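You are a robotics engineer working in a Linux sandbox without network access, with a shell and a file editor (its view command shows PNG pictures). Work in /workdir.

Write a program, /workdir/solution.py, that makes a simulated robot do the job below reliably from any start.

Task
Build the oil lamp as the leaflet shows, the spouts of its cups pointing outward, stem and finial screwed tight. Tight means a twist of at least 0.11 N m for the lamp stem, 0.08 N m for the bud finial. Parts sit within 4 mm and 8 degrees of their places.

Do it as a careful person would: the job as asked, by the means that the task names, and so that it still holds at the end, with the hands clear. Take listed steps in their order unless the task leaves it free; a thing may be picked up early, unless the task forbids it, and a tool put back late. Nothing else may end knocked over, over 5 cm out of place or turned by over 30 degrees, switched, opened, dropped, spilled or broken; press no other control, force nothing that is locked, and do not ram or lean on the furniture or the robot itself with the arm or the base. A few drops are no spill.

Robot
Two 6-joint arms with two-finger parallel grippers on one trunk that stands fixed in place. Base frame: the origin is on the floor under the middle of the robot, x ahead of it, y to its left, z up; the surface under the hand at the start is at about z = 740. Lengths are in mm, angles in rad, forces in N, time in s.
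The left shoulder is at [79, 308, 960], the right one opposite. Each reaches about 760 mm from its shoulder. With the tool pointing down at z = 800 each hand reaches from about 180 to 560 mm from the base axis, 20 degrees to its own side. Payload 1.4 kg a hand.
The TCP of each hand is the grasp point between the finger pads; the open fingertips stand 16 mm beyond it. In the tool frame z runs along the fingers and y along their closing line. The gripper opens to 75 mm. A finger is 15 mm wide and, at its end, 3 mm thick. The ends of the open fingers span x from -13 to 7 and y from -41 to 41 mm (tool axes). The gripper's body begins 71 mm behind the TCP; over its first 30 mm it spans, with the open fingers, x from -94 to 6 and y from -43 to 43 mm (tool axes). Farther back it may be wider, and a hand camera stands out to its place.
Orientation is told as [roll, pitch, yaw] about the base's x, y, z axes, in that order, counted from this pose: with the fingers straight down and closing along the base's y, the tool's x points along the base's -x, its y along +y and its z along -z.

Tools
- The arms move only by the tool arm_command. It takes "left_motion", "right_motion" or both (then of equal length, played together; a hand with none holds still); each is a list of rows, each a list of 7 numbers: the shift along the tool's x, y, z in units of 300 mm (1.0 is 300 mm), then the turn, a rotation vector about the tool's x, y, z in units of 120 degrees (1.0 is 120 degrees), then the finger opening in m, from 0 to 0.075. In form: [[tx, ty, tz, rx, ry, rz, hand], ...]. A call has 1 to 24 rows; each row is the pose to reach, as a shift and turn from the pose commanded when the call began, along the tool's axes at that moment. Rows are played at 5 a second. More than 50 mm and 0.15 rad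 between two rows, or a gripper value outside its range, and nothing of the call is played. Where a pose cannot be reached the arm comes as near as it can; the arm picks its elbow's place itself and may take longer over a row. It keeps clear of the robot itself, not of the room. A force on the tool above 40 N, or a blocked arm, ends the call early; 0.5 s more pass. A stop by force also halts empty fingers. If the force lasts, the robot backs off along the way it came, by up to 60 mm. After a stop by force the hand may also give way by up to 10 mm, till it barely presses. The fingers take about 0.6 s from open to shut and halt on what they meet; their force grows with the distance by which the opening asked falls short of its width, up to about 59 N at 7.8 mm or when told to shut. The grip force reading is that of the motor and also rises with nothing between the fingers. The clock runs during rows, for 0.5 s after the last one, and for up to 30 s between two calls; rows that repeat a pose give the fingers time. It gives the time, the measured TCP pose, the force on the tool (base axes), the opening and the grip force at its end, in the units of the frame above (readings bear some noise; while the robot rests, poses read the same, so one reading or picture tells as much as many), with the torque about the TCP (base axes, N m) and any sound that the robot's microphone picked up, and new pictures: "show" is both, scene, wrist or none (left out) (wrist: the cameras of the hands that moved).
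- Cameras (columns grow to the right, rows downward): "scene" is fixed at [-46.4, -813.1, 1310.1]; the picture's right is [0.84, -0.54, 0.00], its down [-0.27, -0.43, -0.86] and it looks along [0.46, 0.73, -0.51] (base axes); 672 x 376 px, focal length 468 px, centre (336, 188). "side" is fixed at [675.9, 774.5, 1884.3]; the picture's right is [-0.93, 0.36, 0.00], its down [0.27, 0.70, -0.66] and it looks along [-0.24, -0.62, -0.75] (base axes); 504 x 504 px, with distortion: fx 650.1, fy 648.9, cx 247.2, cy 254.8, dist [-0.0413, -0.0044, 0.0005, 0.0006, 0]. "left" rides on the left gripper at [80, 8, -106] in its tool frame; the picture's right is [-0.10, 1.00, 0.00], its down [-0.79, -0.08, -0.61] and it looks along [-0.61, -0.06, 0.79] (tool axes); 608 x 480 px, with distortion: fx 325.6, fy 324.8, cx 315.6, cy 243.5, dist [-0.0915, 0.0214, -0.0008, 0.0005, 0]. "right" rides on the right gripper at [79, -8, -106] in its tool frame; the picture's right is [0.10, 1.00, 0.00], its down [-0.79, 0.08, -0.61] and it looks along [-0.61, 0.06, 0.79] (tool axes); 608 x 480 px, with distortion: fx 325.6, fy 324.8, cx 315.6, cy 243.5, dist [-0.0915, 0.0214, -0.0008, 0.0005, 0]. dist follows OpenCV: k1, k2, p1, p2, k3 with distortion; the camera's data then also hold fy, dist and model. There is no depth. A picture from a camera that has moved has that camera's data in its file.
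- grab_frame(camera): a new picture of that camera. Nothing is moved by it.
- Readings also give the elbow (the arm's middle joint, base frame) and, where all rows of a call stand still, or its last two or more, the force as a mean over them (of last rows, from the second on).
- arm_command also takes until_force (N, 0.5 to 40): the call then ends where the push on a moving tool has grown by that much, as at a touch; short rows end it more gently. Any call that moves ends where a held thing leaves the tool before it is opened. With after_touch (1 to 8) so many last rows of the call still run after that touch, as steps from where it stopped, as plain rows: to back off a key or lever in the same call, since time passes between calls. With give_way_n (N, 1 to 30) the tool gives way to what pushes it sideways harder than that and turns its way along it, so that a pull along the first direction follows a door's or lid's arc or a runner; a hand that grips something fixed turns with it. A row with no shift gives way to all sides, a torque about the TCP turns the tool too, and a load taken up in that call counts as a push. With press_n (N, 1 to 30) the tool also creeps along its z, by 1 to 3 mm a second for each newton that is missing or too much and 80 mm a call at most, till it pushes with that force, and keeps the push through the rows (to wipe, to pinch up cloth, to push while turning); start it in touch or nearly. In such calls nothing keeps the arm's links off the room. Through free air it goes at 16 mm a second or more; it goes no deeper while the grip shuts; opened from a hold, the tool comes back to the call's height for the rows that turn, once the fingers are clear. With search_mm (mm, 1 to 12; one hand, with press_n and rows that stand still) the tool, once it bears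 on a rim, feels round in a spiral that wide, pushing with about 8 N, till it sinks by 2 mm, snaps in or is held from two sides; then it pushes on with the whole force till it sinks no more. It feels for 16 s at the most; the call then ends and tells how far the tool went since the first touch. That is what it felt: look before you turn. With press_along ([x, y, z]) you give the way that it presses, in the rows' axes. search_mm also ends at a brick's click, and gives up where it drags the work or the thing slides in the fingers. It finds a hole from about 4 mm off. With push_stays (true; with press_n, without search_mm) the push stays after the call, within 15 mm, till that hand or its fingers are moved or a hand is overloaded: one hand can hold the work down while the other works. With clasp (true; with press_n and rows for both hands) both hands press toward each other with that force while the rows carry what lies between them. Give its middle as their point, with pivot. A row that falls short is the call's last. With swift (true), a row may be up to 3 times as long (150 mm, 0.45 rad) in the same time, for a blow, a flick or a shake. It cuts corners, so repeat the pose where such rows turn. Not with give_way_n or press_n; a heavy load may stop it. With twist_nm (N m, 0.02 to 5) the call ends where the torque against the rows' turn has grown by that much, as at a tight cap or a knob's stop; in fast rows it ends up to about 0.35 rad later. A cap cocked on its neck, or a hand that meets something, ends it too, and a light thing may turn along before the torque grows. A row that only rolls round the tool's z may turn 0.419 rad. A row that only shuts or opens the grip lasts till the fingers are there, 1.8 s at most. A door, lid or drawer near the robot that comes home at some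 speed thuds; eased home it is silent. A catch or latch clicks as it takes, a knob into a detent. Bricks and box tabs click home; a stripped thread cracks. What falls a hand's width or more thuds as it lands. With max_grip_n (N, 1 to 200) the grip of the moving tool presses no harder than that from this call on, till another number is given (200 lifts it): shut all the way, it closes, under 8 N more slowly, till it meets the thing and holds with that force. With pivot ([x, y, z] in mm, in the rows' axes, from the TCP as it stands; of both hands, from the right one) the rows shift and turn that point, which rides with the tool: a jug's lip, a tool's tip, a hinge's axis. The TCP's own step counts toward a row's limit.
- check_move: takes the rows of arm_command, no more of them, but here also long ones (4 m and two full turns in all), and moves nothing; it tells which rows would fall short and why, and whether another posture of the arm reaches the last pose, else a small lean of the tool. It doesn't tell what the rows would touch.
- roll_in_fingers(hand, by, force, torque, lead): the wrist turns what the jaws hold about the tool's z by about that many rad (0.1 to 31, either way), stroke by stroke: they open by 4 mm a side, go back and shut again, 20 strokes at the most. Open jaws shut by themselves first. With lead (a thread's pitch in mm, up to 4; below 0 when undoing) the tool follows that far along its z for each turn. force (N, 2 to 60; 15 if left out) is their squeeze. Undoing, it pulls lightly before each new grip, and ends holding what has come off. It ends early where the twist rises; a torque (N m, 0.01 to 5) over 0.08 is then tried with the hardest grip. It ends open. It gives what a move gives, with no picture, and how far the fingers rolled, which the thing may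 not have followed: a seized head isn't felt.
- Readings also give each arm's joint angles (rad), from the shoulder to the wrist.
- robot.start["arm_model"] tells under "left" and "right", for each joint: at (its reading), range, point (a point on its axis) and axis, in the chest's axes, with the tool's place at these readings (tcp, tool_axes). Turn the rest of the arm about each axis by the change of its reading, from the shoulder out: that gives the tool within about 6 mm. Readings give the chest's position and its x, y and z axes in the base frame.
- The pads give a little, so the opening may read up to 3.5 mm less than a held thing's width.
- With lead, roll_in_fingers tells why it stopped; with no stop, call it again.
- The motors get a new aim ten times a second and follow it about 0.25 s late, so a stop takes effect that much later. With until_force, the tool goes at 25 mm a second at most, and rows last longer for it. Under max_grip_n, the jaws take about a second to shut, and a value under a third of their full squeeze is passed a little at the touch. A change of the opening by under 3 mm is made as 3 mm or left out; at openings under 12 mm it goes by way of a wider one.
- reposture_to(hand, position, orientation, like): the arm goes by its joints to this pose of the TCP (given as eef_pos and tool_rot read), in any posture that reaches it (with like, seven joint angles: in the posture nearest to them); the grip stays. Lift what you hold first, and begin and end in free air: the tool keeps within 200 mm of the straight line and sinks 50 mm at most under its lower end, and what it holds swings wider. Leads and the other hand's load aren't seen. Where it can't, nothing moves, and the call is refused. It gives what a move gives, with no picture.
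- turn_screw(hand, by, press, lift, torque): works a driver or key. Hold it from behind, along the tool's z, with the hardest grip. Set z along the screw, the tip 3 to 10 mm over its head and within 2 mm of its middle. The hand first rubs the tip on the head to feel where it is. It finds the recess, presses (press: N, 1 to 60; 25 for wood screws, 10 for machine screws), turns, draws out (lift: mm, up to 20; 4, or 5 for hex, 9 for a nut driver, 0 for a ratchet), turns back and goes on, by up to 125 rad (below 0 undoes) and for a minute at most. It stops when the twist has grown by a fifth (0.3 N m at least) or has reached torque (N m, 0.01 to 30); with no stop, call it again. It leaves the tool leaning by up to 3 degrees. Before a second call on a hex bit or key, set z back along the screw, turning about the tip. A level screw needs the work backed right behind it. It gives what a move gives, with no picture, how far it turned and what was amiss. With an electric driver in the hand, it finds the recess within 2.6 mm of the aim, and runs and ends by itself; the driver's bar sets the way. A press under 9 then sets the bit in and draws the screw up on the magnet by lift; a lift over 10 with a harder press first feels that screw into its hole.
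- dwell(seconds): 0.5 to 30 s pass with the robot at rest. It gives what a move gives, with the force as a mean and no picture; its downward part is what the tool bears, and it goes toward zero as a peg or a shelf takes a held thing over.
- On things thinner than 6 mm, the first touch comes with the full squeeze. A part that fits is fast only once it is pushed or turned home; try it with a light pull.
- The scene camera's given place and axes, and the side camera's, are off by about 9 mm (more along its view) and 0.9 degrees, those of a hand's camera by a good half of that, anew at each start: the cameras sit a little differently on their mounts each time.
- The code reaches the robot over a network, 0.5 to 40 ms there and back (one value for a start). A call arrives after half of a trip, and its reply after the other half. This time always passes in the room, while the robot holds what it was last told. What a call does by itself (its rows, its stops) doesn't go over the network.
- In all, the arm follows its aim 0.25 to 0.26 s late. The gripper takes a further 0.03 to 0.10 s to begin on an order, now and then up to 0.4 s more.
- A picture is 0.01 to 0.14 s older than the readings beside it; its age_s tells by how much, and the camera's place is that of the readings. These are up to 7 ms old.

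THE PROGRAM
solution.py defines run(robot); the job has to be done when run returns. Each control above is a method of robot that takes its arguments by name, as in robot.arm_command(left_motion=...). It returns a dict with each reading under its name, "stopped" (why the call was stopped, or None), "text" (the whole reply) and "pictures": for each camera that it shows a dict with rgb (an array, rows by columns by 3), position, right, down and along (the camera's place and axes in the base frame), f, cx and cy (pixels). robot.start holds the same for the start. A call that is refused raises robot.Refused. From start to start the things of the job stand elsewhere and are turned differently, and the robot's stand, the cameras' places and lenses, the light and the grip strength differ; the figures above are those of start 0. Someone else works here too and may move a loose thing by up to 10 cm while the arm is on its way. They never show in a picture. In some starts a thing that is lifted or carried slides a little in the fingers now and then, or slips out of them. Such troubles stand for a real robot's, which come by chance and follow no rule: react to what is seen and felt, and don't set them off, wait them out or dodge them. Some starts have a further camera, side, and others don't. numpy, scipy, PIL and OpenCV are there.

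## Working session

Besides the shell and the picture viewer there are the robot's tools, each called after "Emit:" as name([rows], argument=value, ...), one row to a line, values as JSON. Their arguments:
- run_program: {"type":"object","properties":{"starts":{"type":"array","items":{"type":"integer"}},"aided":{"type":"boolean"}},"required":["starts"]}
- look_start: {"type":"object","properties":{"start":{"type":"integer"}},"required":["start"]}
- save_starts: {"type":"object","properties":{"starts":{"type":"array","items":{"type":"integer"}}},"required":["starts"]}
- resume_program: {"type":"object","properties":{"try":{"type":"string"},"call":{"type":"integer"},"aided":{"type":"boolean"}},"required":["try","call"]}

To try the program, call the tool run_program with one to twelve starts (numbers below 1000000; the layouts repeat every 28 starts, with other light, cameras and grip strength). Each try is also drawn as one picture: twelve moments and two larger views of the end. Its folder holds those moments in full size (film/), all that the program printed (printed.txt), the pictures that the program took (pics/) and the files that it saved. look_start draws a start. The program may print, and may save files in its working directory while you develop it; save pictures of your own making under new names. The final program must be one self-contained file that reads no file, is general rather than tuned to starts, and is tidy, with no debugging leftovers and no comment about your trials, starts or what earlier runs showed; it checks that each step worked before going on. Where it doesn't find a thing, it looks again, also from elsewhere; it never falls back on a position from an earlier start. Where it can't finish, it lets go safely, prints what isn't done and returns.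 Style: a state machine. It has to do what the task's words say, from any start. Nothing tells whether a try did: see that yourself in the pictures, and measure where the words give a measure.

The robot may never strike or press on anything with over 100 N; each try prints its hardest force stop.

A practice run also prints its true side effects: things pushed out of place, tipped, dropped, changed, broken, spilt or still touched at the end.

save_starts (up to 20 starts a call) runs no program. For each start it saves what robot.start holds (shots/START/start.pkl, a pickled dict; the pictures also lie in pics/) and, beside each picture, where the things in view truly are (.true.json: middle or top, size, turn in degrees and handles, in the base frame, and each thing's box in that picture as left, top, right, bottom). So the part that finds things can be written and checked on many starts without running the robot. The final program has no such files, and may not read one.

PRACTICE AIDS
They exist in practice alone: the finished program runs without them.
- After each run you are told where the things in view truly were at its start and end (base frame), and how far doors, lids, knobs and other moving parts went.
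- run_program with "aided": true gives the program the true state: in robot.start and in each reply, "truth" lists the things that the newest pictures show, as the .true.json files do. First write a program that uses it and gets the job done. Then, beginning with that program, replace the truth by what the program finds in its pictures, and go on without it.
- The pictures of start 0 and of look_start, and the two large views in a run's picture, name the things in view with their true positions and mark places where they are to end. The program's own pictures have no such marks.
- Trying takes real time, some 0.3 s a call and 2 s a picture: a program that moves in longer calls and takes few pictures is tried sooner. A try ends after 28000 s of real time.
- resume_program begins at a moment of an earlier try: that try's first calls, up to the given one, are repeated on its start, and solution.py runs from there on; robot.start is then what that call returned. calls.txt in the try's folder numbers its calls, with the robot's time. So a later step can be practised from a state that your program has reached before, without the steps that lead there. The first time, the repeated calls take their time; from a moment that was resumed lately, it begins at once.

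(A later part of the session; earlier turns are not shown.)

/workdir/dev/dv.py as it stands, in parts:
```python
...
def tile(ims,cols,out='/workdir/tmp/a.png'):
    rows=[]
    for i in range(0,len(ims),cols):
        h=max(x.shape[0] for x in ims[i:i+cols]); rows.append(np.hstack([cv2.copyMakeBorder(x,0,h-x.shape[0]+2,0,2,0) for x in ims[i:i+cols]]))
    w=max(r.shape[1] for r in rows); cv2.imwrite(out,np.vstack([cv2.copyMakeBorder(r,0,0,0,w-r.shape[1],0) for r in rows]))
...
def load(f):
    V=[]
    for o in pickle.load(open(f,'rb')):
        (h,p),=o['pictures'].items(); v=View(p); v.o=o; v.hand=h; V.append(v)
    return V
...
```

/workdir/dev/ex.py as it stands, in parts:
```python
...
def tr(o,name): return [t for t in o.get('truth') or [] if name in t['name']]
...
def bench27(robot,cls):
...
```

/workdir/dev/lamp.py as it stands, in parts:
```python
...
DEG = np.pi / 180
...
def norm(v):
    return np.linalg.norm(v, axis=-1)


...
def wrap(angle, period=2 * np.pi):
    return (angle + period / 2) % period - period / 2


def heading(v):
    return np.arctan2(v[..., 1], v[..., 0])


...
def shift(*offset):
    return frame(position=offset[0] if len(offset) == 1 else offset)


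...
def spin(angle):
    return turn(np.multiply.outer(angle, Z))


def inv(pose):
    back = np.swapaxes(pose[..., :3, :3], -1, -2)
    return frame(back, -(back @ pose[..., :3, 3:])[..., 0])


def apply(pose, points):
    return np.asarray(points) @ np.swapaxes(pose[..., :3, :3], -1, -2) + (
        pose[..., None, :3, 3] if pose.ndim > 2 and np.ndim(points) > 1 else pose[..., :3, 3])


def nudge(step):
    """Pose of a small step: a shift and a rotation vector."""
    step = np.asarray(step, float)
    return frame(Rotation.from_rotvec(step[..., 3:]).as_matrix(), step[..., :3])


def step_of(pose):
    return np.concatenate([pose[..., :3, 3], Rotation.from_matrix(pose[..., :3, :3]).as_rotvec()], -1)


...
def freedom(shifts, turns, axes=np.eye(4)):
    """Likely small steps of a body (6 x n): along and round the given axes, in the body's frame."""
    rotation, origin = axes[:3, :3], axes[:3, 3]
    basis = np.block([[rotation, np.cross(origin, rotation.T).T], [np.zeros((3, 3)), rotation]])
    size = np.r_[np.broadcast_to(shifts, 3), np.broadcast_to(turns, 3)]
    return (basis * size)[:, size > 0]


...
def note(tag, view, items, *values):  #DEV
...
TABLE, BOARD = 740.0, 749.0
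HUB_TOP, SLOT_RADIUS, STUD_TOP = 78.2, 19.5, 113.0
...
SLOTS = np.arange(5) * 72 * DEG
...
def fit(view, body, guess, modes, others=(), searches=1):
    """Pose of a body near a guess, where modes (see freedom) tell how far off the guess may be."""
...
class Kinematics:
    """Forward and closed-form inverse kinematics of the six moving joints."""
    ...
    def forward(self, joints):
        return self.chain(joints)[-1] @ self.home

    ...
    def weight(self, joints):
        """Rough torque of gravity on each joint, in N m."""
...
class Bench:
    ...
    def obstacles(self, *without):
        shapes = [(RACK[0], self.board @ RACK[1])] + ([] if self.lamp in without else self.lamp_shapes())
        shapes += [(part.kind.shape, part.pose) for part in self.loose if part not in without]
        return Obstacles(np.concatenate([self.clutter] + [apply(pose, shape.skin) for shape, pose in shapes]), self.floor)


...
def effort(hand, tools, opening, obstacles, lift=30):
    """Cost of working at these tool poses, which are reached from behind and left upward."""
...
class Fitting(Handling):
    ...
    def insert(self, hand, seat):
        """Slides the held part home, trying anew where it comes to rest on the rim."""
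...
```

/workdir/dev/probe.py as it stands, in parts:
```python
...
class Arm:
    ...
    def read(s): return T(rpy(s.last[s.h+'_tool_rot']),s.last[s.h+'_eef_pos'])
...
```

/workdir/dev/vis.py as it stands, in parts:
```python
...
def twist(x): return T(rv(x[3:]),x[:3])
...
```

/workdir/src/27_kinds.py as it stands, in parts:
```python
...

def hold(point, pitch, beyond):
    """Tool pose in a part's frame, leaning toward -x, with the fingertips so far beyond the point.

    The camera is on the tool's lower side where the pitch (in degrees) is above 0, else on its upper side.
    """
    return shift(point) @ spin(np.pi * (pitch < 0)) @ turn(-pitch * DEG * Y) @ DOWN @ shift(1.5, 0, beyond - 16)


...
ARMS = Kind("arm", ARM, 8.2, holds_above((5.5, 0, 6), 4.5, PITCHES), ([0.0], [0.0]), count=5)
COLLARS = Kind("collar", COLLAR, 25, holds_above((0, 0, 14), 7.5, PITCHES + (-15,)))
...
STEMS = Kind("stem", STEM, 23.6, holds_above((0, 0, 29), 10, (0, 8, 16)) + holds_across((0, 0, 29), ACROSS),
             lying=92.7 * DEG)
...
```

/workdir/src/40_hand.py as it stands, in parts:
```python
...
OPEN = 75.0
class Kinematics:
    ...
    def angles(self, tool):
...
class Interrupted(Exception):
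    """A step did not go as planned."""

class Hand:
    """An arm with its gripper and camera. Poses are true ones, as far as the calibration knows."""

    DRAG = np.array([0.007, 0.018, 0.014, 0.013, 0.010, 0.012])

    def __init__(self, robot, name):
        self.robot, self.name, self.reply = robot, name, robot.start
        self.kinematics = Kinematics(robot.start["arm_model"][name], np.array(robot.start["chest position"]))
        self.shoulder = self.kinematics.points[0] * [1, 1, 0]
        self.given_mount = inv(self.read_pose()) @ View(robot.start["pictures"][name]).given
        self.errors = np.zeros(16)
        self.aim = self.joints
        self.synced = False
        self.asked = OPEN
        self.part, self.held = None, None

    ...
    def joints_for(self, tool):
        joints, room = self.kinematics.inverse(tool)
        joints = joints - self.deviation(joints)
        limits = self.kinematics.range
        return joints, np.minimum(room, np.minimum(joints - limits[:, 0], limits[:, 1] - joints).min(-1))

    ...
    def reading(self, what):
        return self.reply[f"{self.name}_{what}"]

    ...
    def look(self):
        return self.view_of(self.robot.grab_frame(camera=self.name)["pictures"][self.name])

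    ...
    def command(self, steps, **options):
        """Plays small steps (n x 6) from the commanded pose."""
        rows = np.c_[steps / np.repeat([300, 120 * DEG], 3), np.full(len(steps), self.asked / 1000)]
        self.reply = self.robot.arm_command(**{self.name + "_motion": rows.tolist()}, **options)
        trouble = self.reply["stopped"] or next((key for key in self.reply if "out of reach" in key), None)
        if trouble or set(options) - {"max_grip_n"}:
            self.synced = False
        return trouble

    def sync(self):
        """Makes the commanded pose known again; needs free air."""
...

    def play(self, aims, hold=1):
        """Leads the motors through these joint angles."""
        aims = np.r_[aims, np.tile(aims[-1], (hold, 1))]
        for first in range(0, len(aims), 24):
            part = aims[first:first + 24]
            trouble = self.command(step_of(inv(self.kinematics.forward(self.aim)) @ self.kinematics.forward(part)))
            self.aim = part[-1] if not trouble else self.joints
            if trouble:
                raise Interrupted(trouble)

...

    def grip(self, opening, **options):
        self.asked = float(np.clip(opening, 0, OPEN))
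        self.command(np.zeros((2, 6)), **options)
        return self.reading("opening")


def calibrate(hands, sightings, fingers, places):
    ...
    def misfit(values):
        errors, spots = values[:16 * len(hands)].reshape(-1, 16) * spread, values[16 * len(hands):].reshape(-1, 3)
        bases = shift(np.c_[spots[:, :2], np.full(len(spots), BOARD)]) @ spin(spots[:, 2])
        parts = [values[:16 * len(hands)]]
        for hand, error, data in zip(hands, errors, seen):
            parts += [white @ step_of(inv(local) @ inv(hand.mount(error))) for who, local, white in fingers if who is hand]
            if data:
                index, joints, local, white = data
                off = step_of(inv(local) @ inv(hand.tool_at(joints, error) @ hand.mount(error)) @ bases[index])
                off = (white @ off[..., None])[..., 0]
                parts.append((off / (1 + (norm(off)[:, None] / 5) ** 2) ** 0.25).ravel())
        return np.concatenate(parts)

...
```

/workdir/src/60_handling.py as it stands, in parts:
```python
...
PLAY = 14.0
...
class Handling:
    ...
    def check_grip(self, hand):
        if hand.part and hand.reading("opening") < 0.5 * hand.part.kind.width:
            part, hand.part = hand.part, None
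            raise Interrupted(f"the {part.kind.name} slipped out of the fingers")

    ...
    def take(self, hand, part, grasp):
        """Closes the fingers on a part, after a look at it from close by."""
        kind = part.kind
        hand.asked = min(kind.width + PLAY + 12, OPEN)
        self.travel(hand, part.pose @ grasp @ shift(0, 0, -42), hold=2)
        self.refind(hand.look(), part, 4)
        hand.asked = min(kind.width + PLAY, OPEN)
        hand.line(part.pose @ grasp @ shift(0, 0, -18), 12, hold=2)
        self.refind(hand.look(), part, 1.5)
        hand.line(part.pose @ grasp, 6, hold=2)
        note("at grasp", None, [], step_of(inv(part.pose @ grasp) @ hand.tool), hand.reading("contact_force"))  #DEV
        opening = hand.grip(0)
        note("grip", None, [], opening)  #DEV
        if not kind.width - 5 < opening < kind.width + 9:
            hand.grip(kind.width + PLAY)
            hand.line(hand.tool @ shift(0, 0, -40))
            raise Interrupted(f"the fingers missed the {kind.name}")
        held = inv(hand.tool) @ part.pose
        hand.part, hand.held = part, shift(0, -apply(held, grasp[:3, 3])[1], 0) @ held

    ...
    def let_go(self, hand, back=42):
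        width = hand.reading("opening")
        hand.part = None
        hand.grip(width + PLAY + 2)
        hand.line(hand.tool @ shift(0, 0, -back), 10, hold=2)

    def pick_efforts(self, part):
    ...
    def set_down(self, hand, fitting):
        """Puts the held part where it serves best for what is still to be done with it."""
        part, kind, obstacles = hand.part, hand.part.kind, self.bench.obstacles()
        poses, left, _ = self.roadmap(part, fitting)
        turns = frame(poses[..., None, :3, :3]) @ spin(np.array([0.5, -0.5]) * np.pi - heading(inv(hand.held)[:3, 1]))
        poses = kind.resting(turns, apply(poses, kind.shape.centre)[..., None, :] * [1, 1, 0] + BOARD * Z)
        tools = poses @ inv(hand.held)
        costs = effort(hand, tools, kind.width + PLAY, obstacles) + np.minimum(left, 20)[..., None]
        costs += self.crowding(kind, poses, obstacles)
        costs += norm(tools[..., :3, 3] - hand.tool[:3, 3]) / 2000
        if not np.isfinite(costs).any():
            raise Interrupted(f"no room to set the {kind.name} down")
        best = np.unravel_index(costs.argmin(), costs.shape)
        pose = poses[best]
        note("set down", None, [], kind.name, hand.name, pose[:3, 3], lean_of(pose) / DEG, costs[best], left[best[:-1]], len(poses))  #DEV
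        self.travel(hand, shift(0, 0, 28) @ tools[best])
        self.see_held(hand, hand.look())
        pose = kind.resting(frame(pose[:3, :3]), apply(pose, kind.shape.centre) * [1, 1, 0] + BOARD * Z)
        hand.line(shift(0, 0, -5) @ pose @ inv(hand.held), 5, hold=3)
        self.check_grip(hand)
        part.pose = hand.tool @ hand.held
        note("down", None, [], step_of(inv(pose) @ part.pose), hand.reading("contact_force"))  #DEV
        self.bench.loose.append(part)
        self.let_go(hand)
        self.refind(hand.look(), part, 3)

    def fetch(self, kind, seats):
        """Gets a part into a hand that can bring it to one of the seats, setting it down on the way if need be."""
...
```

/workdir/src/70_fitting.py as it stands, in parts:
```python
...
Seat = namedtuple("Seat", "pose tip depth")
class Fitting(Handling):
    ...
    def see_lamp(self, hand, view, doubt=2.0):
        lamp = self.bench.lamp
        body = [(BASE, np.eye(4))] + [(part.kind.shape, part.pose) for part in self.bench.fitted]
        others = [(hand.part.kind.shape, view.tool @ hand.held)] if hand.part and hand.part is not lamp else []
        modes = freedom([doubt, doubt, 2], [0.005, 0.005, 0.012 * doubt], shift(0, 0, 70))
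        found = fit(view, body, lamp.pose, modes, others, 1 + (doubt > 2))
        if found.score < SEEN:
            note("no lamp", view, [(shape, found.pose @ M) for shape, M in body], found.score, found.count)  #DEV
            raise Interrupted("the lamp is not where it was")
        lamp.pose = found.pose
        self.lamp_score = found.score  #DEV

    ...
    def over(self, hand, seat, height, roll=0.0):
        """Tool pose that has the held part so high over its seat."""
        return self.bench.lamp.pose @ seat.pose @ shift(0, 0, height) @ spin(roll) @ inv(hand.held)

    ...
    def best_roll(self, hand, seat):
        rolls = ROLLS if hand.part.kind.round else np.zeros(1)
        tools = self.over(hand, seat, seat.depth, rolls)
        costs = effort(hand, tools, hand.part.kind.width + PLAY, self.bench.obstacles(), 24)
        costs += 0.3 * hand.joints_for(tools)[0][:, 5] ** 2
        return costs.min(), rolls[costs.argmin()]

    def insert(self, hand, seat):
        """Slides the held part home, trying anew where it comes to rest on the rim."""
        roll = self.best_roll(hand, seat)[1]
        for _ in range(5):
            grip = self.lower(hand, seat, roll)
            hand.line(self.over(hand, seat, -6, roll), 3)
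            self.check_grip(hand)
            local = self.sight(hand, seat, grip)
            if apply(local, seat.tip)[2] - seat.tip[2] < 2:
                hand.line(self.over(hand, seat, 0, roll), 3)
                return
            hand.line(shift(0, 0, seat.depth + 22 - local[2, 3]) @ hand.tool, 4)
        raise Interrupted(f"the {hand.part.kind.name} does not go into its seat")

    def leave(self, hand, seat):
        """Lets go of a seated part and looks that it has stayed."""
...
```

```bash
cd /workdir && cat dev/ex.py dev/dv.py tools/nv.py tools/build.py tools/truth.py; ls runs shots/0 shots/0/pics
```

```text
"helpers for aided experiments"
from dv import *
def P(p,yaw=0,tilt=0,az=None):
    az=yaw if az is None else az
    return shift(p)@turn(-tilt*DEG*toward(np.array((az+90)*DEG)))@spin(yaw*DEG)@DOWN
def tr(o,name): return [t for t in o.get('truth') or [] if name in t['name']]
def aim_at(h,target,dist,yaw,tilt,az=None):
    R=P([0,0,0],yaw,tilt,az); c=R@h.mount()
    return shift(np.array(target)-c[:3,3]-dist*unit(c[:3,2]-0.25*c[:3,1]))@R
def goto(h,M,hold=2):
    q,r=h.joints_for(M)
    if r<0.0: raise Interrupted(f'unreachable {M[:3,3]}')
    h.sync(); h.follow(q[None],hold=hold)
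def finger_fit(h,v):
    b=v.blockers; v.blockers=[]
    f=fit(v,b[0][0],v.tool,freedom([4,4,6],.6*DEG,h.mount()),searches=2); v.blockers=b
    return (h,inv(v.pose)@f.pose,whitening(f.information,freedom(.3,.2*DEG))),f.score
def base_pose(p): return shift(p[0],p[1],BOARD)@spin(p[2])
def fmt(M): s=step_of(M); return f'{s[:3]} {s[3:]/DEG}'
def quick_cal(h,place,n=10):
    S=[];F=[];places=[np.array(place,float)]; c=np.array([*place[:2],800]); az=heading(c-h.shoulder)/DEG; rng=np.random.default_rng(0); k=0
    while len(S)<n and k<300:
        k+=1; M=aim_at(h,c,rng.uniform(230,300),az+rng.uniform(-100,100),rng.uniform(-8,25),az+rng.uniform(-60,60))
        if h.joints_for(M)[1]<0.05 or M[2,3]<895: continue
        goto(h,M); v=h.look()
        if len(F)<3:
            f,sc=finger_fit(h,v); F.append(f); print('finger',sc,fmt(inv(h.given_mount)@inv(f[1])))
            places=calibrate([h],S,F,places); h.locate(v)
        g=base_pose(places[0]); w=1 if len(S)>2 else 3
        f=fit(v,BASE,g,freedom(4*w,1*DEG*w,shift(0,0,50)),searches=2); print('base',f.score,f.count,fmt(inv(g)@f.pose))
        if f.score>0.4:
            S.append((h,0,v.joints,inv(v.pose)@f.pose,whitening(f.information,freedom(.5,.15*DEG,inv(f.pose)@v.tool))))
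            t=time.time(); places=calibrate([h],S,F,places)
    print('errors',h.errors[:6]/DEG,h.errors[6:9],h.errors[9:]/DEG,places,time.time()-t)
    return places[0]
def setup(robot,cal,start=27):
    now=robot.start; robot.start=pickle.load(open(f'/workdir/shots/{start}/start.pkl','rb'))
    h=Hand(robot,'left'); h.other=Hand(robot,'right'); robot.start=now; h.reply=h.other.reply=now
    h.errors,p,_,_=pickle.load(open(cal,'rb')); h.aim=h.joints
    h.asked=h.reading('opening') if h.reading('gripper_force')<8 else 0
    return h,p
LOG=[]
def keep(v,tag,**kw):
    LOG.append(dict(tag=tag,pic=dict(rgb=v.rgb,f=v.focal[0],fy=v.focal[1],cx=v.middle[0]+.5,cy=v.middle[1]+.5,dist=v.dist,right=v.given[:3,0],down=v.given[:3,1],along=v.given[:3,2],position=v.given[:3,3]),pose=v.pose,tool=v.tool,opening=v.opening,**kw))
    pickle.dump(LOG,open('views.pkl','wb'))
def views(f):
    V=[]
    for d in pickle.load(open(f,'rb')):
        v=View(d['pic'],d['pose']); v.tool=d['tool']; v.opening=d['opening']; v.last_row=345; v.blockers=[(finger_shape(v.opening),v.tool)]; v.d=d; V.append(v)
    return V
def settle(h,M,n=4,tol=0.7):
    for i in range(n):
        e=step_of(inv(M)@h.tool); print('   settle',e[:3],e[3:]/DEG)
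        if norm(e[:3])<tol and norm(e[3:])<0.012: break
        if i==n-1: break
        d=h.joints_for(M)[0]-h.joints; off=h.aim-h.joints
        lead=np.where(abs(d)>0.003,np.where(off*np.sign(d)>0.8*h.DRAG,off,np.sign(d)*h.DRAG*0.9),off-d)
        h.play((h.joints+d+lead)[None],1)
def show(o,h,tag=''): print(tag,{k:v for k,v in o.items() if k not in('text','pictures','truth') and not k.startswith(('left','right','chest'))},'tool',h.tool[:3,3],'F',o['left_contact_force'],o['left_moment'],'open',o['left_opening'],o['left_gripper_force'])
class Rig:
    def __init__(s,h,B,shape,H,name,seat):
        s.h,s.B,s.shape,s.H,s.name,s.seat=h,B,shape,H,name,seat; s.extra=[]
    def see(s,tag=None,hs=.4):
        h=s.h; v=h.look(); o=[(sh,s.B@M) for sh,M in s.extra]
        f=fit(v,BASE,s.B,freedom(2,[.3*DEG,.3*DEG,1.5*DEG],shift(0,0,70)),[(s.shape,v.tool@s.H)]+o); s.B=f.pose
        g=fit(v,s.shape,v.tool@s.H,freedom(hs,1*DEG),[(BASE,s.B)]+o); s.H=inv(v.tool)@g.pose
        e=step_of(inv(s.B@s.seat)@g.pose)
        if tag: keep(v,tag,items=[(s.name,g.pose),('BASE',s.B)]); print(f'  {tag} sc {f.score:.2f} {g.score:.2f} rel',e[:3],e[3:]/DEG,'H',s.H[:3,3],'B',s.B[:3,3],round(heading(s.B[:3,0])/DEG,1))
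        return e
    def goal(s,d,yaw=0): return s.B@s.seat@shift(d)@spin(yaw*DEG)@inv(s.H)
def tipjac(h,tip):
    q=h.joints; T0=h.tool; J=h.kinematics.jacobian(q+h.deviation(q)); w=T0[:3,:3]@J[3:]; v=T0[:3,:3]@J[:3]+np.cross(w.T,tip-T0[:3,3]).T
    return v,w
BREAK=np.array([.007,.026,.016,.0125,.011,.0125])
def align(g,tip,depth,off=(0,0),tol=.45,yaw=True,n=8,say=True):
    h=g.h; extra=np.zeros(6); last=None; log=[]
    rest=h.joints; h.play(rest[None],0)
    for i in range(n):
        g.see(); Pp=h.tool@g.H; S=g.B@g.seat; t=apply(Pp,tip); m=apply(S,np.add(tip,[*off,depth])); v,w=tipjac(h,t)
        ya=step_of(S@inv(Pp))[5] if yaw else 0
        x=np.linalg.solve(np.r_[v,w[2:]][:,[1,3,4,5]],np.r_[m-t,ya]); height=t[2]-m[2]
        err=(v[:,3:5]@x[1:3])[:2]; log.append(f'({err[0]:.1f},{err[1]:.1f},{ya/DEG:.1f},h{height:.1f})')
        if norm(err)<tol and abs(ya)<1*DEG or i==n-1: break
        d=np.r_[0,0,0,x[1:]]; d[abs(d)<[1,1,1,.0013,.0013,.008]]=0
        if last is not None:
            stuck=(last*d>0)&(abs(d)>.6*abs(last)); extra[stuck]+=.002; extra[last*d<0]=np.maximum(extra[last*d<0]-.001,-.003)
        last=d; q=h.joints; q[:3]=rest[:3]
        h.play(np.array([q+d+np.sign(d)*(BREAK+extra)]*2+[q+d]),0)
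    if say: print('  align',*log)
    return height,v
def lower(g,height,v,by=3):
    h=g.h; a=h.aim.copy(); s=-np.sign(v[2,1]); q=h.joints
    aims=np.tile(a,(4,1)); aims[:,1]=q[1]+s*np.linspace(.015,.02+(height+by)/abs(v[2,1]),4)
    h.play(aims,1)
def body_room(M):
    W=apply(M,np.array([[0,0,0],[-20,0,-45],[-44,0,-90],[-44,0,-166],[-44,0,-230],[87,0,-116]])); r=np.array([7,35,50,24,5,-8])
    d=np.stack([W[...,0]-174,W[...,2]-880],-1); box=norm(np.maximum(d,0))+np.minimum(d.max(-1),0)-r
    sh=np.hypot(norm(abs(W[...,:2])-[60,300]),np.maximum(W[...,2]-993,0))-r-70
    return np.minimum(box,sh).min(-1)
def notes(run):
    import glob
    f=open(glob.glob(f'/workdir/runs/{run}*')[0]+'/notes.pkl','rb'); out=[]
    def mk(d):
        v=View({**d['pic'],'rgb':cv2.imdecode(d['pic']['jpg'],1)},d['pose']); v.tool=d['tool']; v.joints=d['joints']; v.opening=d['opening']; v.last_row=345; v.blockers=[(finger_shape(v.opening),v.tool)]; v.d=d; return v
    while True:
        try: d=pickle.load(f)
        except EOFError: return out
        out.append(lambda d=d: mk(d))
def bench27(robot,cls):
    now=robot.start; robot.start=pickle.load(open('/workdir/shots/27/start.pkl','rb')); w=cls(robot); robot.start=now
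    for h in w.hands: h.reply=now; h.aim=h.joints; h.asked=h.reading('opening') if h.reading('gripper_force')<8 else 0
    w.hands[0].errors,p,_,_=pickle.load(open('/workdir/tmp/cal27.pkl','rb')); w.away={w.hands[1]}; w.hands=w.hands[:1]
    b=w.bench; b.lamp=Part(BASES,base_pose(p)); b.board=shift(p[0]-10,p[1],749)@spin(p[2]); w.site=Site(p,p)
    b.fitted=[Part(ARMS,shift(19.5,0,HUB_TOP)@turn(2*DEG*Y))]
    b.loose=[Part(ARMS,b.board@M) for M in RACK_SEATS[1:]]
    def put(k,x,y,az=0,lean=0): b.loose.append(Part(k,k.resting(spin(az*DEG)@turn(Y*lean*DEG),np.array([x-5,y-2,749.]))))
    put(COLLARS,239,289); put(STEMS,237,44,129.7,92.7); put(FINIALS,418,-39,30,90); put(DISHES,434,-201)
    for x,y,a in((328,-64,114),(386,-342,20),(240,-226,-63),(501,88,64),(246,-39,-84)): put(CUPS,x,y,a)
    b.clutter=np.array([[560+h*.45,y,740+h] for y in range(-250,250,10) for h in range(0,300,10)],float)
    return w
import sys,pickle,inspect,os,time,json
sys.path.insert(0,'/workdir/tools')
from lamp import *
np.set_printoptions(precision=2,suppress=True,linewidth=200)
COL=[(255,255,0),(0,255,0),(255,0,255),(255,80,0),(0,160,255)]
def draw(view,items,sc=3,crop=None,px=2):
    im=cv2.resize(view.rgb[:,:,::-1],None,fx=sc,fy=sc,interpolation=cv2.INTER_CUBIC); U=[]
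    for k,(shape,M) in enumerate(items):
        uv=Contour(view,shape,M,[o for j,o in enumerate(items) if j!=k],px).pixels; U.append(uv)
        for u in (uv+0.5)*sc-0.5: im[int(round(u[1])),int(round(u[0]))]=COL[k%5]
    if isinstance(crop,str):
        u=U[0] if crop=='auto' else np.concatenate(U)
        crop=[*np.maximum(u.min(0)-12,0).astype(int),*(u.max(0)+12).astype(int)] if len(u) else None
    if crop is not None: im=im[int(crop[1]*sc):int(crop[3]*sc),int(crop[0]*sc):int(crop[2]*sc)]
    return im
def label(im,t):
    im=im.copy(); cv2.putText(im,str(t),(3,12),0,0.42,(0,255,255)); return im
def tile(ims,cols,out='/workdir/tmp/a.png'):
    rows=[]
    for i in range(0,len(ims),cols):
        h=max(x.shape[0] for x in ims[i:i+cols]); rows.append(np.hstack([cv2.copyMakeBorder(x,0,h-x.shape[0]+2,0,2,0) for x in ims[i:i+cols]]))
    w=max(r.shape[1] for r in rows); cv2.imwrite(out,np.vstack([cv2.copyMakeBorder(r,0,0,0,w-r.shape[1],0) for r in rows]))
def slab(view,M,x0,x1,z0,z1,sc=8,face=True,y=0,gain=1.0):
    if face: M=M@spin(heading(apply(inv(M),view.pose[:3,3]))+np.pi/2)
    A,B=np.meshgrid(np.arange(x0,x1,1/sc),np.arange(z1,z0,-1/sc))
    uv=view.project(apply(M,np.stack([A,0*A+y,B],-1)))
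    im=np.clip(cv2.remap(view.rgb[:,:,::-1],uv.astype(np.float32),None,cv2.INTER_CUBIC)*float(gain),0,255).astype(np.uint8)
    for x in range(int(np.ceil(x0/5))*5,int(x1),5):
        for z in range(int(np.ceil(z0/5))*5,int(z1),5):
            cv2.circle(im,(int((x-x0)*sc),int((z1-z)*sc)),1,(255,255,0) if x%10==0 and z%10==0 else (255,0,0),-1)
            if x==int(np.ceil(x0/5))*5 and z%10==0: cv2.putText(im,str(z),(0,int((z1-z)*sc)+4),0,0.4,(0,255,255))
        if x%10==0: cv2.putText(im,str(x),(int((x-x0)*sc)-8,im.shape[0]-4),0,0.4,(0,255,255))
    return im
def refine(build,par,views,poses,fixed=(),sigs=(2,1.5,1,1,0.8,0.7,0.7),others=None,sd=2,prior=(30,30,30,.3,.3,.3),quiet=False):
    par=dict(par); names=[k for k in par if k not in fixed]; poses=list(poses); p0=np.array([par[k] for k in names],float); m=len(names)
    for sig in sigs:
        S=build(**par); dS=[build(**{**par,k:par[k]+0.01}) for k in names]
        dV=np.array([(d.points-S.points)/0.01 for d in dS]); dL=np.array([(d.lines-S.lines)/0.01 for d in dS]); rows=[]
        for i,(v,M) in enumerate(zip(views,poses)):
            c=Contour(v,S,M,others[i] if others else (),2); k,u=c.src
            seg=np.zeros((m,len(k),2,3)); seg[:,k>=0]=dV[:,S.edges[k[k>=0]]]
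            if (k<0).any(): seg[:,k<0]=dL[:,-1-k[k<0]]
            dP=seg[:,:,0]*(1-u[:,None])+seg[:,:,1]*u[:,None]; J=c.jacobian()
            rows.append((np.c_[(dP*J[None,:,:3]).sum(2).T,J],*c.edges(2.5*sig+2)))
        x=np.zeros(m+6*len(views)); cur=np.array([par[k] for k in names],float)
        for it in range(5):
            A=np.diag(np.r_[np.ones(m)/sd**2,np.tile(1/np.array(prior,float)**2,len(views))]); b=np.zeros(len(x)); b[:m]=(p0-cur)/sd**2; sc=[]
            for i,(J,pos,w) in enumerate(rows):
                ix=np.r_[:m,m+6*i:m+6*i+6]; r=J@x[ix]; d,k=nearest_edges(pos,w,r,sig)
                A[np.ix_(ix,ix)]+=(J.T*k)@J; b[ix]+=J.T@(k*d); sc.append(agreement(pos,w,r).mean())
            x=np.linalg.solve(A,b)
        for j,k in enumerate(names): par[k]=par[k]+x[j]
        poses=[M@nudge(x[m+6*i:m+6*i+6]) for i,M in enumerate(poses)]
    if not quiet: print('scores',np.array(sc)); print(', '.join(f'{k}={par[k]:.2f}' for k in par)); print('sd',np.sqrt(np.diag(np.linalg.inv(A)))[:m])
    return par,poses
def load(f):
    V=[]
    for o in pickle.load(open(f,'rb')):
        (h,p),=o['pictures'].items(); v=View(p); v.o=o; v.hand=h; V.append(v)
    return V
def defaults(f): return {k:v.default for k,v in inspect.signature(f).parameters.items()}
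def seek(v,S,M,sh=6,tu=.04,others=()):
    return max((fit(v,S,M,freedom(sh,tu,shift(S.centre)),others,2) for k in range(3)),key=lambda f:f.score).pose
"nv.py run cols scale crop|auto|all idx... : draw noted views"
import sys,glob; sys.path.insert(0,'/workdir/dev')
from ex import *
import lamp
V=notes(sys.argv[1]); cols=int(sys.argv[2]); sc=float(sys.argv[3]); crop=sys.argv[4] if sys.argv[4] in('auto','all') else list(map(int,sys.argv[4].split(',')))
idx=[k for a in sys.argv[5:] for k in (range(*map(int,a.split(':'))) if ':' in a else [int(a)])] or range(len(V))
ims=[]
for i in idx:
    if i>=len(V): continue
    v=V[i](); ims.append(label(draw(v,[(getattr(lamp,n),M) for n,M in v.d['items'] if n],sc,crop,3),f"{i} {v.d['tag']}"))
tile(ims,cols)
import glob,sys,re
src=''.join(open(f).read() for f in sorted(glob.glob('/workdir/src/*.py')))
open('/workdir/dev/lamp.py','w').write(src)
if 'final' in sys.argv:
    out=''.join(l for l in src.splitlines(True) if not l.rstrip().endswith('#DEV'))
    open('/workdir/solution.py','w').write(out.rstrip()+'\n')
import json,glob,sys
def things(s):
    out=[]
    for c in ['scene','right','left','side']:
        try: d=json.load(open(f'/workdir/shots/{s}/pics/000_{c}.true.json'))
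        except FileNotFoundError: continue
        for t in d['things']:
            if not any(o['name']==t['name'] and o['centre']==t['centre'] for o in out): out.append(t)
    return out
if __name__=='__main__':
    for s in map(int,sys.argv[1:]):
        print('--',s)
        for t in sorted(things(s),key=lambda t:t['name']):
            print('  ',t['name'],t['centre'],t['size'],t['yaw'],t['tilt'],t['foot_top_z'],{k:v for k,v in t.items() if k not in('name','centre','size','yaw','tilt','foot_top_z','box')} or '')
runs:
003_start19
004_start0
005_start0
006_start0
007_start0
008_start0
009_start2
009_start9
010_start2
010_start9
011_start15
012_start1
012_start3
013_start2
014_start27
015_start27
016_start27
017_start27
018_start27
019_start27
020_start27
021_start27
022_start27
023_start27
024_start27
025_start27
026_start27
027_start27
028_start27

shots/0:
pics
start.pkl

shots/0/pics:
000_left.json
000_left.png
000_left.true.json
000_right.json
000_right.png
000_right.true.json
000_scene.json
000_scene.png
000_scene.true.json
000_side.json
000_side.png
000_side.true.json
```

```bash
cd /workdir
cat > tmp/mv.py <<'E'
import sys,glob; sys.path.insert(0,'/workdir/dev')
from ex import *
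st=pickle.load(open('/workdir/shots/27/start.pkl','rb')); K=Kinematics(st['arm_model']['left'],np.array(st['chest position']))
for r in sys.argv[1:]:
    f=open(glob.glob(f'/workdir/runs/{r}*')[0]+'/moves.pkl','rb')
    while True:
        try: name,path,aims,q,hold,part=pickle.load(f)
        except EOFError: break
        e=step_of(inv(K.forward(path[-1]))@K.forward(q))
        i=lambda a:' '.join(f'{x*1000:4.0f}' for x in a)
        print(f'{str(part)[:4]:4} h{hold} n{len(aims):2} mv',i(np.clip(path[-1]-path[0],-.999,.999)),'| lead',i(aims[-1]-path[-1]),'| aim-q',i(aims[-1]-q),'| err',i(q-path[-1]),f'| {norm(e[:3]):.1f}', K.weight(q)[1:4].round(1))
E
python tmp/mv.py 027 | head -50
```

```text
None h2 n11 mv -338 -786  999 -831   24 -999 | lead   -7  -18   14  -13   10  -12 | aim-q   -8  -13   13  -13    7  -12 | err    1   -5    1   -0    3    0 | 0.9 [3.8 4.  0.2]
None h2 n 4 mv   -9  111   42 -148   -9   -3 | lead   -7   18   14  -13  -10  -12 | aim-q   -9   16    5  -12  -10   -8 | err    2    2    9   -1   -0   -4 | 4.3 [4.1 3.3 0.2]
None h2 n 4 mv    3   76   14  -98   -2    5 | lead    5   18   14  -13  -10   12 | aim-q    2   21   13  -37  -12    3 | err    3   -3    1   24    2    9 | 6.1 [4.3 2.9 0.1]
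coll h2 n 6 mv    0 -136  -46  182   -0    0 | lead    0  -18  -14   13  -10    2 | aim-q    3  -17  -13    9   -4    4 | err   -3   -1   -1    4   -6   -3 | 0.5 [3.9 3.7 0.2]
coll h2 n11 mv  447  672 -999  748    6  701 | lead    1   18  -14   13   10    6 | aim-q   -1   18  -34   21    8   10 | err    2   -0   20   -8    2   -4 | 5.4 [10.7  5.2  0.1]
coll h1 n 4 mv   -7   -3   41  -52   -4    4 | lead   -7    8   14  -13   -7   12 | aim-q   -8    6    6   -0   -9    8 | err    1    2    8  -13    1    4 | 3.1 [10.7  5.2  0.2]
coll h1 n11 mv    0    9   98 -123   -0   -1 | lead   -0   18   14  -13   -1   -6 | aim-q   -2   14   30  -27   -2   -7 | err    1    4  -16   14    1    1 | 2.5 [10.8  5.1  0.2]
coll h1 n 2 mv   -1   -7   -0    7   -5   -4 | lead   -7  -13   14   -1  -10  -12 | aim-q   -6  -17   14    1  -12  -10 | err   -1    4    0   -2    2   -2 | 1.8 [10.8  5.1  0.2]
None h2 n 6 mv   -0  -28 -122  150   -0   -0 | lead   -6  -18  -14   13   -7   -7 | aim-q   -5  -28  -13    6   -7   -8 | err   -1   10   -1    7   -0    1 | 4.1 [10.7  5.2  0.1]
None h2 n 8 mv  280 -217  698 -563    8  189 | lead    7  -18   14  -13   10   12 | aim-q    5  -24    3   -3    7   12 | err    2    6   11  -10    3   -0 | 4.9 [8.5 4.4 0.2]
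None h2 n 3 mv   -2   48   13  -73   -3   -5 | lead   -1   18   14  -13   -4   -8 | aim-q   -0   11    9   -9   -3  -10 | err   -1    7    5   -4   -1    2 | 3.9 [8.7 4.2 0.3]
None h2 n 4 mv    0   41    6  -52    1   -1 | lead    2   18   14  -13    2  -12 | aim-q    1   15    7   -5    1   -6 | err    1    3    7   -8    1   -6 | 2.7 [8.8 4.1 0.3]
stem h2 n 6 mv   -0  -76  -32  109   -0   -0 | lead    1  -18  -14   13    2   -6 | aim-q    1  -29  -16   11    2   -5 | err    0   11    2    2   -0   -1 | 5.0 [8.6 4.3 0.2]
stem h1 n 6 mv -312 -241  369 -128  -43 -997 | lead   -7  -18   14  -13  -10  -12 | aim-q   -9  -20    6  -13   -9  -22 | err    2    2    8    0   -1   10 | 4.4 [6.3 3.9 0.2]
stem h3 n 8 mv   -2  102   29 -141    2  -13 | lead   -7   18   14  -13   -1  -12 | aim-q   -3   31   15  -45    4   -7 | err   -4  -13   -1   32   -6   -5 | 5.9 [6.6 3.4 0.2]
None h2 n 6 mv   -7 -131  -48  179   -0   -7 | lead   -7  -18  -14   13    4  -12 | aim-q   -5  -16  -11    2    2   -6 | err   -2   -2   -3   11    2   -6 | 1.8 [6.1 4.1 0.2]
None h2 n 9 mv -593  -70  283 -241 -736 -562 | lead   -7   18   14  -13  -10  -12 | aim-q   -7   11    7  -19  -17   -6 | err   -0    7    7    6    7   -6 | 6.1 [4.8 3.3 0.2]
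None h2 n 3 mv   78   56   34 -186   -0  116 | lead    7   18   14  -13   -6   12 | aim-q    6   10   10  -15   -6   10 | err    1    8    4    2   -0    2 | 4.4 [5.  3.  0.3]
None h2 n 4 mv   61   47   17 -132    9   76 | lead    7   18   14  -13   10   12 | aim-q   14   15   14  -35   17   10 | err   -7    3    0   22   -7    2 | 5.4 [5.2 2.7 0.4]
stem h2 n 5 mv    0 -147  -30  177   -0    0 | lead    7  -18  -14   13   10    4 | aim-q    6  -18  -11    4    1    4 | err    1    0   -3    9    9   -0 | 1.4 [4.8 3.5 0.4]
stem h1 n28 mv -351  309  -83  123  -55  999 | lead   -7   18   14  -13   10  -12 | aim-q   -7    8    5  -13   -8  -14 | err   -0   10    9    0   18    2 | 7.5 [ 5.7  1.9 -0.1]
stem h3 n 7 mv    1  140  -12 -152  -17   -2 | lead   -5   18  -14  -13  -10  -12 | aim-q   -1   19   -5  -43   17    0 | err   -4   -1   -9   30  -27  -12 | 5.9 [ 6.2  1.3 -0.1]
None h2 n 6 mv -133  -83  -68  290   34 -189 | lead   -7  -18  -14   13   10  -12 | aim-q   -6  -18  -13   12   15   -5 | err   -1   -0   -1    1   -5   -7 | 0.9 [ 6.1  1.8 -0.3]
None h2 n36 mv  957 -411  -78  152  794 -999 | lead    7   18   14  -13   10  -12 | aim-q    3   14   12  -20    9   -9 | err    4    4    2    7    1   -3 | 3.0 [5.3 4.2 0.2]
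None h2 n 4 mv   -4   84   26 -116    4    3 | lead   -7   18   14  -13   10    4 | aim-q   -6   16    5  -13   10    5 | err   -1    2    9    0    0   -1 | 4.4 [5.6 3.8 0.2]
None h2 n 4 mv    1   63   12  -79    4   -2 | lead   -2   18   14  -13   10   -2 | aim-q   -1   14    6   -6   11   -2 | err   -1    4    8   -7   -1   -0 | 3.4 [5.8 3.5 0.2]
stem h2 n 5 mv    0 -102  -44  146   -0    0 | lead   -3  -18  -14   13    7   -4 | aim-q   -2  -26  -18   13    8   -1 | err   -1    8    4    0   -0   -3 | 4.1 [5.5 4.  0.2]
stem h2 n27 mv  -86  288 -879  552   -6  999 | lead    7   18  -14  -13   -9   12 | aim-q    6    3  -15   -5   -9    8 | err    1   15    1   -8   -0    4 | 6.2 [9.2 5.2 0.2]
stem h1 n 4 mv   10   -9   56  -65    5    2 | lead    7  -18   14  -13   10   12 | aim-q    5  -25    3   -8    4    6 | err    2    7   11   -5    6    6 | 6.0 [9.2 5.2 0.2]
stem h1 n 3 mv   -1   -7   34  -45   -1   -5 | lead   -2  -10   14  -13   -4  -12 | aim-q   -2   -7   24  -27   -3  -16 | err   -1   -2  -10   14   -1    4 | 3.3 [9.2 5.2 0.3]
stem h1 n 6 mv    2   90 -115   28  -23 -524 | lead    7   18  -14   13  -10  -12 | aim-q    5   25   -3   -5   -9  -21 | err    2   -7  -11   18   -1    9 | 5.7 [9.9 5.2 0.2]
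stem h1 n 5 mv   28   89 -119   49  -12 -496 | lead    7   18  -14   13  -10  -12 | aim-q    7   31  -12    6  -13  -24 | err    0  -13   -2    7    3   12 | 5.7 [10.4  5.2  0.2]
stem h1 n 6 mv   46   58  -73   33   -6 -497 | lead    7   18  -14   13   -9  -12 | aim-q    7   28   -7    2  -11  -18 | err    0  -10   -7   11    2    6 | 5.9 [10.7  5.2  0.2]
stem h1 n 5 mv   50   12    4    1    1 -485 | lead    7    7    8   13    7  -12 | aim-q    8   17   16    2    6  -15 | err   -1  -10   -8   11    0    3 | 6.1 [10.7  5.2  0.2]
stem h1 n 6 mv   45  -44   96  -47   10 -481 | lead    7  -18   14  -13   10  -12 | aim-q   11   -7   23  -22   17  -14 | err   -4  -11   -9    9   -7    2 | 6.4 [10.3  5.2  0.2]
stem h1 n 5 mv   26  -56  113  -39    6 -501 | lead    7  -18   14  -13   10  -12 | aim-q    8  -14   29  -28   11  -24 | err   -1   -4  -15   15   -1   12 | 5.3 [9.9 5.1 0.2]
```

```bash
cd /workdir && python - <<'E'
import re
p='src/40_hand.py'; s=open(p).read()
s=s.replace('''    DRAG = np.array([0.007, 0.018, 0.014, 0.013, 0.010, 0.012])

''','')
s=s.replace('''        self.aim = self.joints
        self.synced = False
        self.asked = OPEN
''','''        self.lags = np.array([[-7, -21, -13, -10, -8, -9], [6, 14, 7, 8, 8, 9]]) / 1000
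        self.aim = self.joints
        self.synced = False
        self.asked = OPEN
''')
a=s.index('    def play(self'); b=s.index('    def grip(self')
s=s[:a]+'''    def play(self, aims, hold=1, **options):
        """Leads the motors through these joint angles."""
        aims = np.r_[aims, np.tile(aims[-1], (hold, 1))]
        for first in range(0, len(aims), 24):
            part = aims[first:first + 24]
            steps = step_of(inv(self.kinematics.forward(self.aim)) @ self.kinematics.forward(part))
            trouble = self.command(steps, **options)
            self.aim = part[-1] if not trouble else self.joints
            if trouble:
                raise Stopped(trouble)

    def follow(self, path, pace=40.0, hold=1, **options):
        """Runs along joint angles, with the aim ahead of each joint by what its friction takes."""
        path = np.r_[[self.joints], path]
        lead, aims = self.aim - path[0], [self.aim]
        for before, after in zip(path, path[1:]):
            lead = np.clip(lead + 4 * (after - before), *self.lags)
            goal = np.clip(after + lead, *(self.kinematics.range + [0.01, -0.01]).T)
            between = np.linspace(aims[-1], goal, 9)
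            poses = self.kinematics.forward(between)
            steps = step_of(inv(poses[:-1]) @ poses[1:])
            count = 8 * max(norm(steps[:, :3]).max() / pace, norm(steps[:, 3:]).max() / 0.14)
            aims += list(np.linspace(aims[-1], goal, int(count) + 2)[1:])
        self.play(np.array(aims[1:]), hold, **options)
        with open("moves.pkl", "ab") as f: __import__("pickle").dump((self.name, path, np.array(aims), self.joints, hold, self.part and self.part.kind.name), f)  #DEV
        return lead

    def line(self, tool, pace=15.0, hold=1, touching=False):
        """Moves the tool straight to a pose; in free air it learns how far the joints lag."""
        start, before = self.tool, self.joints
        step = step_of(inv(start) @ tool)
        count = int(max(norm(step[:3]) / pace, norm(step[3:]) / 0.12)) + 1
        joints, room = self.joints_for(start @ nudge(np.linspace(0, 1, count + 1)[1:, None] * step))
        if room.min() < -0.005:
            raise Interrupted("out of reach")
        lead = self.follow(joints, 45.0, hold)
        if not touching:
            learnt = (self.lags == lead) & (abs(self.joints - before) > 0.008)
            self.lags += 0.4 * learnt * np.clip(self.aim - self.joints - lead, -0.008, 0.008)

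    def relax(self):
        """Stops pushing."""
        self.play((self.joints + self.lags.mean(0))[None])

'''+s[b:]
s=s.replace('''class Hand:
''','''class Stopped(Interrupted):
    """The robot ended a move early."""


class Hand:
''')
s=s.replace('''        if trouble or set(options) - {"max_grip_n"}:
            self.synced = False
''','''        self.synced &= not trouble
''')
open(p,'w').write(s)

p='src/60_handling.py'; s=open(p).read()
s=s.replace('''        hand.line(part.pose @ grasp, 6, hold=2)
''','''        hand.line(part.pose @ grasp @ shift(0, 0, -8), 5)
        hand.line(part.pose @ grasp, 4, touching=True)
''')
s=s.replace("@ inv(hand.held), 5, hold=3)","@ inv(hand.held), 5, hold=2, touching=True)")
s=s.replace('''        hand.part = None
        hand.grip(width + PLAY + 2)
''','''        hand.part = None
        hand.grip(width + PLAY + 2)
        hand.sync()
''')
open(p,'w').write(s)

p='src/70_fitting.py'; s=open(p).read()
s=s.replace('''        modes = freedom([doubt, doubt, 2], [0.005, 0.005, 0.012 * doubt], shift(0, 0, 70))
        found = fit(view, body, lamp.pose, modes, others, 1 + (doubt > 2))''','''        modes = freedom([doubt, doubt, 1], [0.004, 0.004, 0.012 * doubt], shift(0, 0, 70))
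        found = fit(view, body, standing(place_of(lamp.pose)), modes, others, 1 + (doubt > 2))''')
s=s.replace("roll), 3)","roll), 3, touching=True)")
s+='''
    def turn_lamp(self, hand, angle):
        """Turns the lamp on its foot by a seated part that is still held."""
        lamp = self.bench.lamp
        turns = lamp.pose @ spin(np.linspace(0, angle, int(abs(angle) / 0.06) + 2)[1:]) @ inv(lamp.pose)
        part = inv(lamp.pose) @ hand.tool @ hand.held
        hand.follow(hand.joints_for(turns @ hand.tool)[0])
        hand.relax()
        lamp.pose = standing(place_of(hand.tool @ hand.held @ inv(part)))
        self.see_lamp(hand, hand.look(), 5)

    def stroke_range(self, hand, seat):
        """The widest run of rolls through which the hand can turn a seated part."""
        rolls = self.best_roll(hand, seat)[1] + np.arange(-90, 91, 10) * DEG
        good = effort(hand, self.over(hand, seat, 0, rolls), hand.part.kind.width + 2 * PLAY, self.bench.obstacles(), 5) < 2.5
        first, last = 9 - np.argmin(np.r_[good[8::-1], False]), 9 + np.argmin(np.r_[good[10:], False])
        return rolls[first], rolls[last]

    def screw(self, hand, seat, twist):
        """Turns the seated part clockwise, stroke by stroke, till the thread resists with this twist."""
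        end, start = self.stroke_range(hand, seat)
        roll = heading((inv(self.bench.lamp.pose) @ hand.tool @ hand.held)[:3, 0])
        roll = (start + end) / 2 + wrap(roll - (start + end) / 2)
        for _ in range(int(7 * 2 * np.pi / (start - end))):
            hand.grip(hand.part.kind.width + 2 * PLAY)
            hand.follow(hand.joints_for(self.over(hand, seat, 1, np.linspace(roll, start, 12)))[0])
            hand.grip(0)
            self.check_grip(hand)
            roll = end
            try:
                hand.follow(hand.joints_for(self.over(hand, seat, -2, np.arange(start, end, -0.09)))[0], twist_nm=twist)
            except Stopped:
                note("stopped", None, [], hand.reply["stopped"], hand.reading("moment"), hand.reading("contact_force"), [k for k in hand.reply if not k.startswith(("left", "right", "chest"))])  #DEV
                return
            note("stroke", None, [], (start - end) / DEG, hand.reading("opening"), hand.reading("moment"), hand.reading("contact_force"))  #DEV
        raise Interrupted(f"the {hand.part.kind.name} does not get tight")
'''
s=s.replace("def insert(self, hand, seat):","def insert(self, hand, seat, thread=0):")
s=s.replace("- seat.tip[2] < 2:\n                hand.line(self.over(hand, seat, 0, roll)","- seat.tip[2] < thread + 2.5:\n                hand.line(self.over(hand, seat, thread, roll)")
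s=s.replace("hand.line(self.over(hand, seat, -6, roll)","hand.line(self.over(hand, seat, thread - 6, roll)")
open(p,'w').write(s)

p='src/40_hand.py'; s=open(p).read()
s=s.replace("bases = shift(np.c_[spots[:, :2], np.full(len(spots), BOARD)]) @ spin(spots[:, 2])","bases = standing(spots)")
open(p,'w').write(s)
p='src/27_kinds.py'; s=open(p).read()
s=s.replace('''def hold(point''','''def standing(place):
    """Pose of the base on the board, from its place (x, y, turn)."""
    return shift(place * [1, 1, 0] + BOARD * Z) @ spin(place[..., 2])


def place_of(pose):
    return np.r_[apply(pose, 70 * Z)[:2], heading(pose[:3, 0])]


def hold(point''',1)
open(p,'w').write(s)
E
python tools/build.py
cat > solution.py <<'E'
import sys,traceback; sys.path.insert(0,'/workdir/dev')
from ex import *
def run(robot):
    sys.stdout=open('out.txt','w',buffering=1)
    w=bench27(robot,Fitting); b=w.bench; h=w.hands[0]
    def T(*names):
        o=robot.grab_frame(camera='left'); print('   TRUE',[(t['name'],t['centre'],t['yaw'],t['tilt']) for n in names for t in tr(o,n) if norm(np.array(t['centre'][:2])-b.lamp.pose[:2,3])<120])
    print(time.time())
    for k in range(1,5):
        seats=[Seat(spin(a)@shift(SLOT_RADIUS,0,HUB_TOP),np.array([0,0,-16.]),16) for a in SLOTS if all(abs(wrap(heading(p.pose[:3,0])-a))>.5 for p in b.fitted)]
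        h=w.fetch(ARMS,b.lamp.pose@np.array([s.pose for s in seats])@shift(0,0,16))
        seat=min(seats,key=lambda s:w.best_roll(h,s)[0]); print('costs',[w.best_roll(h,s)[0] for s in seats])
        w.insert(h,seat); seats=[s for s in seats if s is not seat]
        if seats:
            az=heading(b.lamp.pose[:3,3]-h.shoulder); cur=wrap(heading((b.lamp.pose@seat.pose)[:3,0])-az)
            A=[wrap(az-heading((b.lamp.pose@s.pose)[:3,0])) for s in seats]
            a=min(A,key=lambda a:abs(cur+a)); a=np.clip(cur+a,-80*DEG,80*DEG)-cur
            print('turn',cur/DEG,a/DEG); T('base'); w.turn_lamp(h,a); print(place_of(b.lamp.pose)/[1,1,DEG],h.reading('moment'),h.reading('contact_force')); T('base','arm')
        w.leave(h,seat); T('base','arm')
    print(time.time())
    seat=Seat(shift(0,0,86.8),np.zeros(3),26.2)
    h=w.fetch(COLLARS,(b.lamp.pose@seat.pose)[None]); w.insert(h,seat); w.leave(h,seat); T('collar')
    seat=Seat(shift(0,0,102.8),np.zeros(3),10.2)
    h=w.fetch(STEMS,(b.lamp.pose@seat.pose@shift(0,0,10))[None]); w.insert(h,seat,3); T('stem'); w.screw(h,seat,.18); T('stem','base'); w.leave(h,seat)
    pickle.dump((b.lamp.pose,[(p.kind.name,p.pose) for p in b.fitted],h.lags),open('/workdir/tmp/st.pkl','wb')); print(time.time(),h.lags*1000)
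E
```

```text
(no output)
```

Emit:
resume_program(try="021_start27", call=86, aided=true)

```text
start 27: the program crashed; ended at 199 s after 87 calls; force stops 0; side effects: none; picture: runs/029_start27/film.png
truly, at the start (base frame, mm): lamp arm middle [404.0, 384.0, 780.0], turned 0.0 degrees; oil cup middle [328.0, -64.0, 762.0], turned 114.0 degrees; lamp arm middle [404.0, 342.0, 780.0], turned 0.0 degrees; oil cup middle [386.0, -342.0, 753.0], turned 20.0 degrees; lamp arm middle [404.0, 300.0, 780.0], turned 0.0 degrees; oil cup middle [240.0, -226.0, 762.0], turned -63.0 degrees; lamp arm middle [404.0, 258.0, 780.0], turned 0.0 degrees; oil cup middle [501.0, 88.0, 762.0], turned 64.0 degrees; lamp arm middle [404.0, 216.0, 780.0], turned 0.0 degrees; oil cup middle [246.0, -39.0, 762.0], turned -84.0 degrees; locking collar middle [239.0, 289.0, 757.0], turned 126.0 degrees; top dish middle [434.0, -201.0, 761.0], turned -169.0 degrees; lamp stem middle [236.0, 43.0, 761.0], turned 129.0 degrees; bud finial middle [416.0, -38.0, 760.0], turned -150.0 degrees; oil lamp base middle [375.0, 50.0, 805.0], turned -90.0 degrees; red felt board middle [365.0, 50.0, 762.0], turned -90.0 degrees
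truly, at the end (base frame, mm): lamp arm middle [404.0, 384.0, 780.0], turned 0.0 degrees; oil cup middle [328.0, -64.0, 762.0], turned 114.0 degrees; lamp arm middle [431.0, 83.0, 821.0], turned 23.0 degrees; oil cup middle [386.0, -342.0, 753.0], turned 20.0 degrees; lamp arm middle [394.0, 247.0, 774.0], turned -1.0 degrees; oil cup middle [240.0, -226.0, 762.0], turned -63.0 degrees; lamp arm middle [372.0, 120.0, 821.0], turned 95.0 degrees; oil cup middle [501.0, 88.0, 762.0], turned 64.0 degrees; lamp arm middle [319.0, 75.0, 821.0], turned 166.0 degrees; oil cup middle [246.0, -39.0, 762.0], turned -84.0 degrees; locking collar middle [239.0, 289.0, 757.0], turned 126.0 degrees; top dish middle [434.0, -201.0, 761.0], turned -169.0 degrees; lamp stem middle [238.0, 44.0, 760.0], turned 53.0 degrees; bud finial middle [417.0, -39.0, 760.0], turned -63.0 degrees; oil lamp base middle [377.0, 61.0, 805.0], turned 76.0 degrees; red felt board middle [365.0, 50.0, 762.0], turned -90.0 degrees
Traceback (most recent call last):
  File "solution.py", line 13, in run
    w.insert(h,seat); seats=[s for s in seats if s is not seat]
    ~~~~~~~~^^^^^^^^
  File "/workdir/dev/lamp.py", line 1213, in insert
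    grip = self.lower(hand, seat, roll)
  File "/workdir/dev/lamp.py", line 1190, in lower
    self.travel(hand, self.over(hand, seat, seat.depth + 24, roll), hold=2)
    ~~~~~~~~~~~^^^^^^^^^^^^^^^^^^^^^^^^^^^^^^^^^^^^^^^^^^^^^^^^^^^^^^^^^^^^
  File "/workdir/dev/lamp.py", line 932, in travel
    hand.follow(route(hand, tool, self.bench.obstacles()), hold=hold)
    ~~~~~~~~~~~^^^^^^^^^^^^^^^^^^^^^^^^^^^^^^^^^^^^^^^^^^^^^^^^^^^^^^
  File "/workdir/dev/lamp.py", line 724, in follow
    self.play(np.array(aims[1:]), hold, **options)
    ~~~~~~~~~^^^^^^^^^^^^^^^^^^^^^^^^^^^^^^^^^^^^^
  File "/workdir/dev/lamp.py", line 710, in play
    raise Stopped(trouble)
lamp.Stopped: stopped in row 6 (left hand): the held thing left the tool; the commanded pose is now the measured one
```

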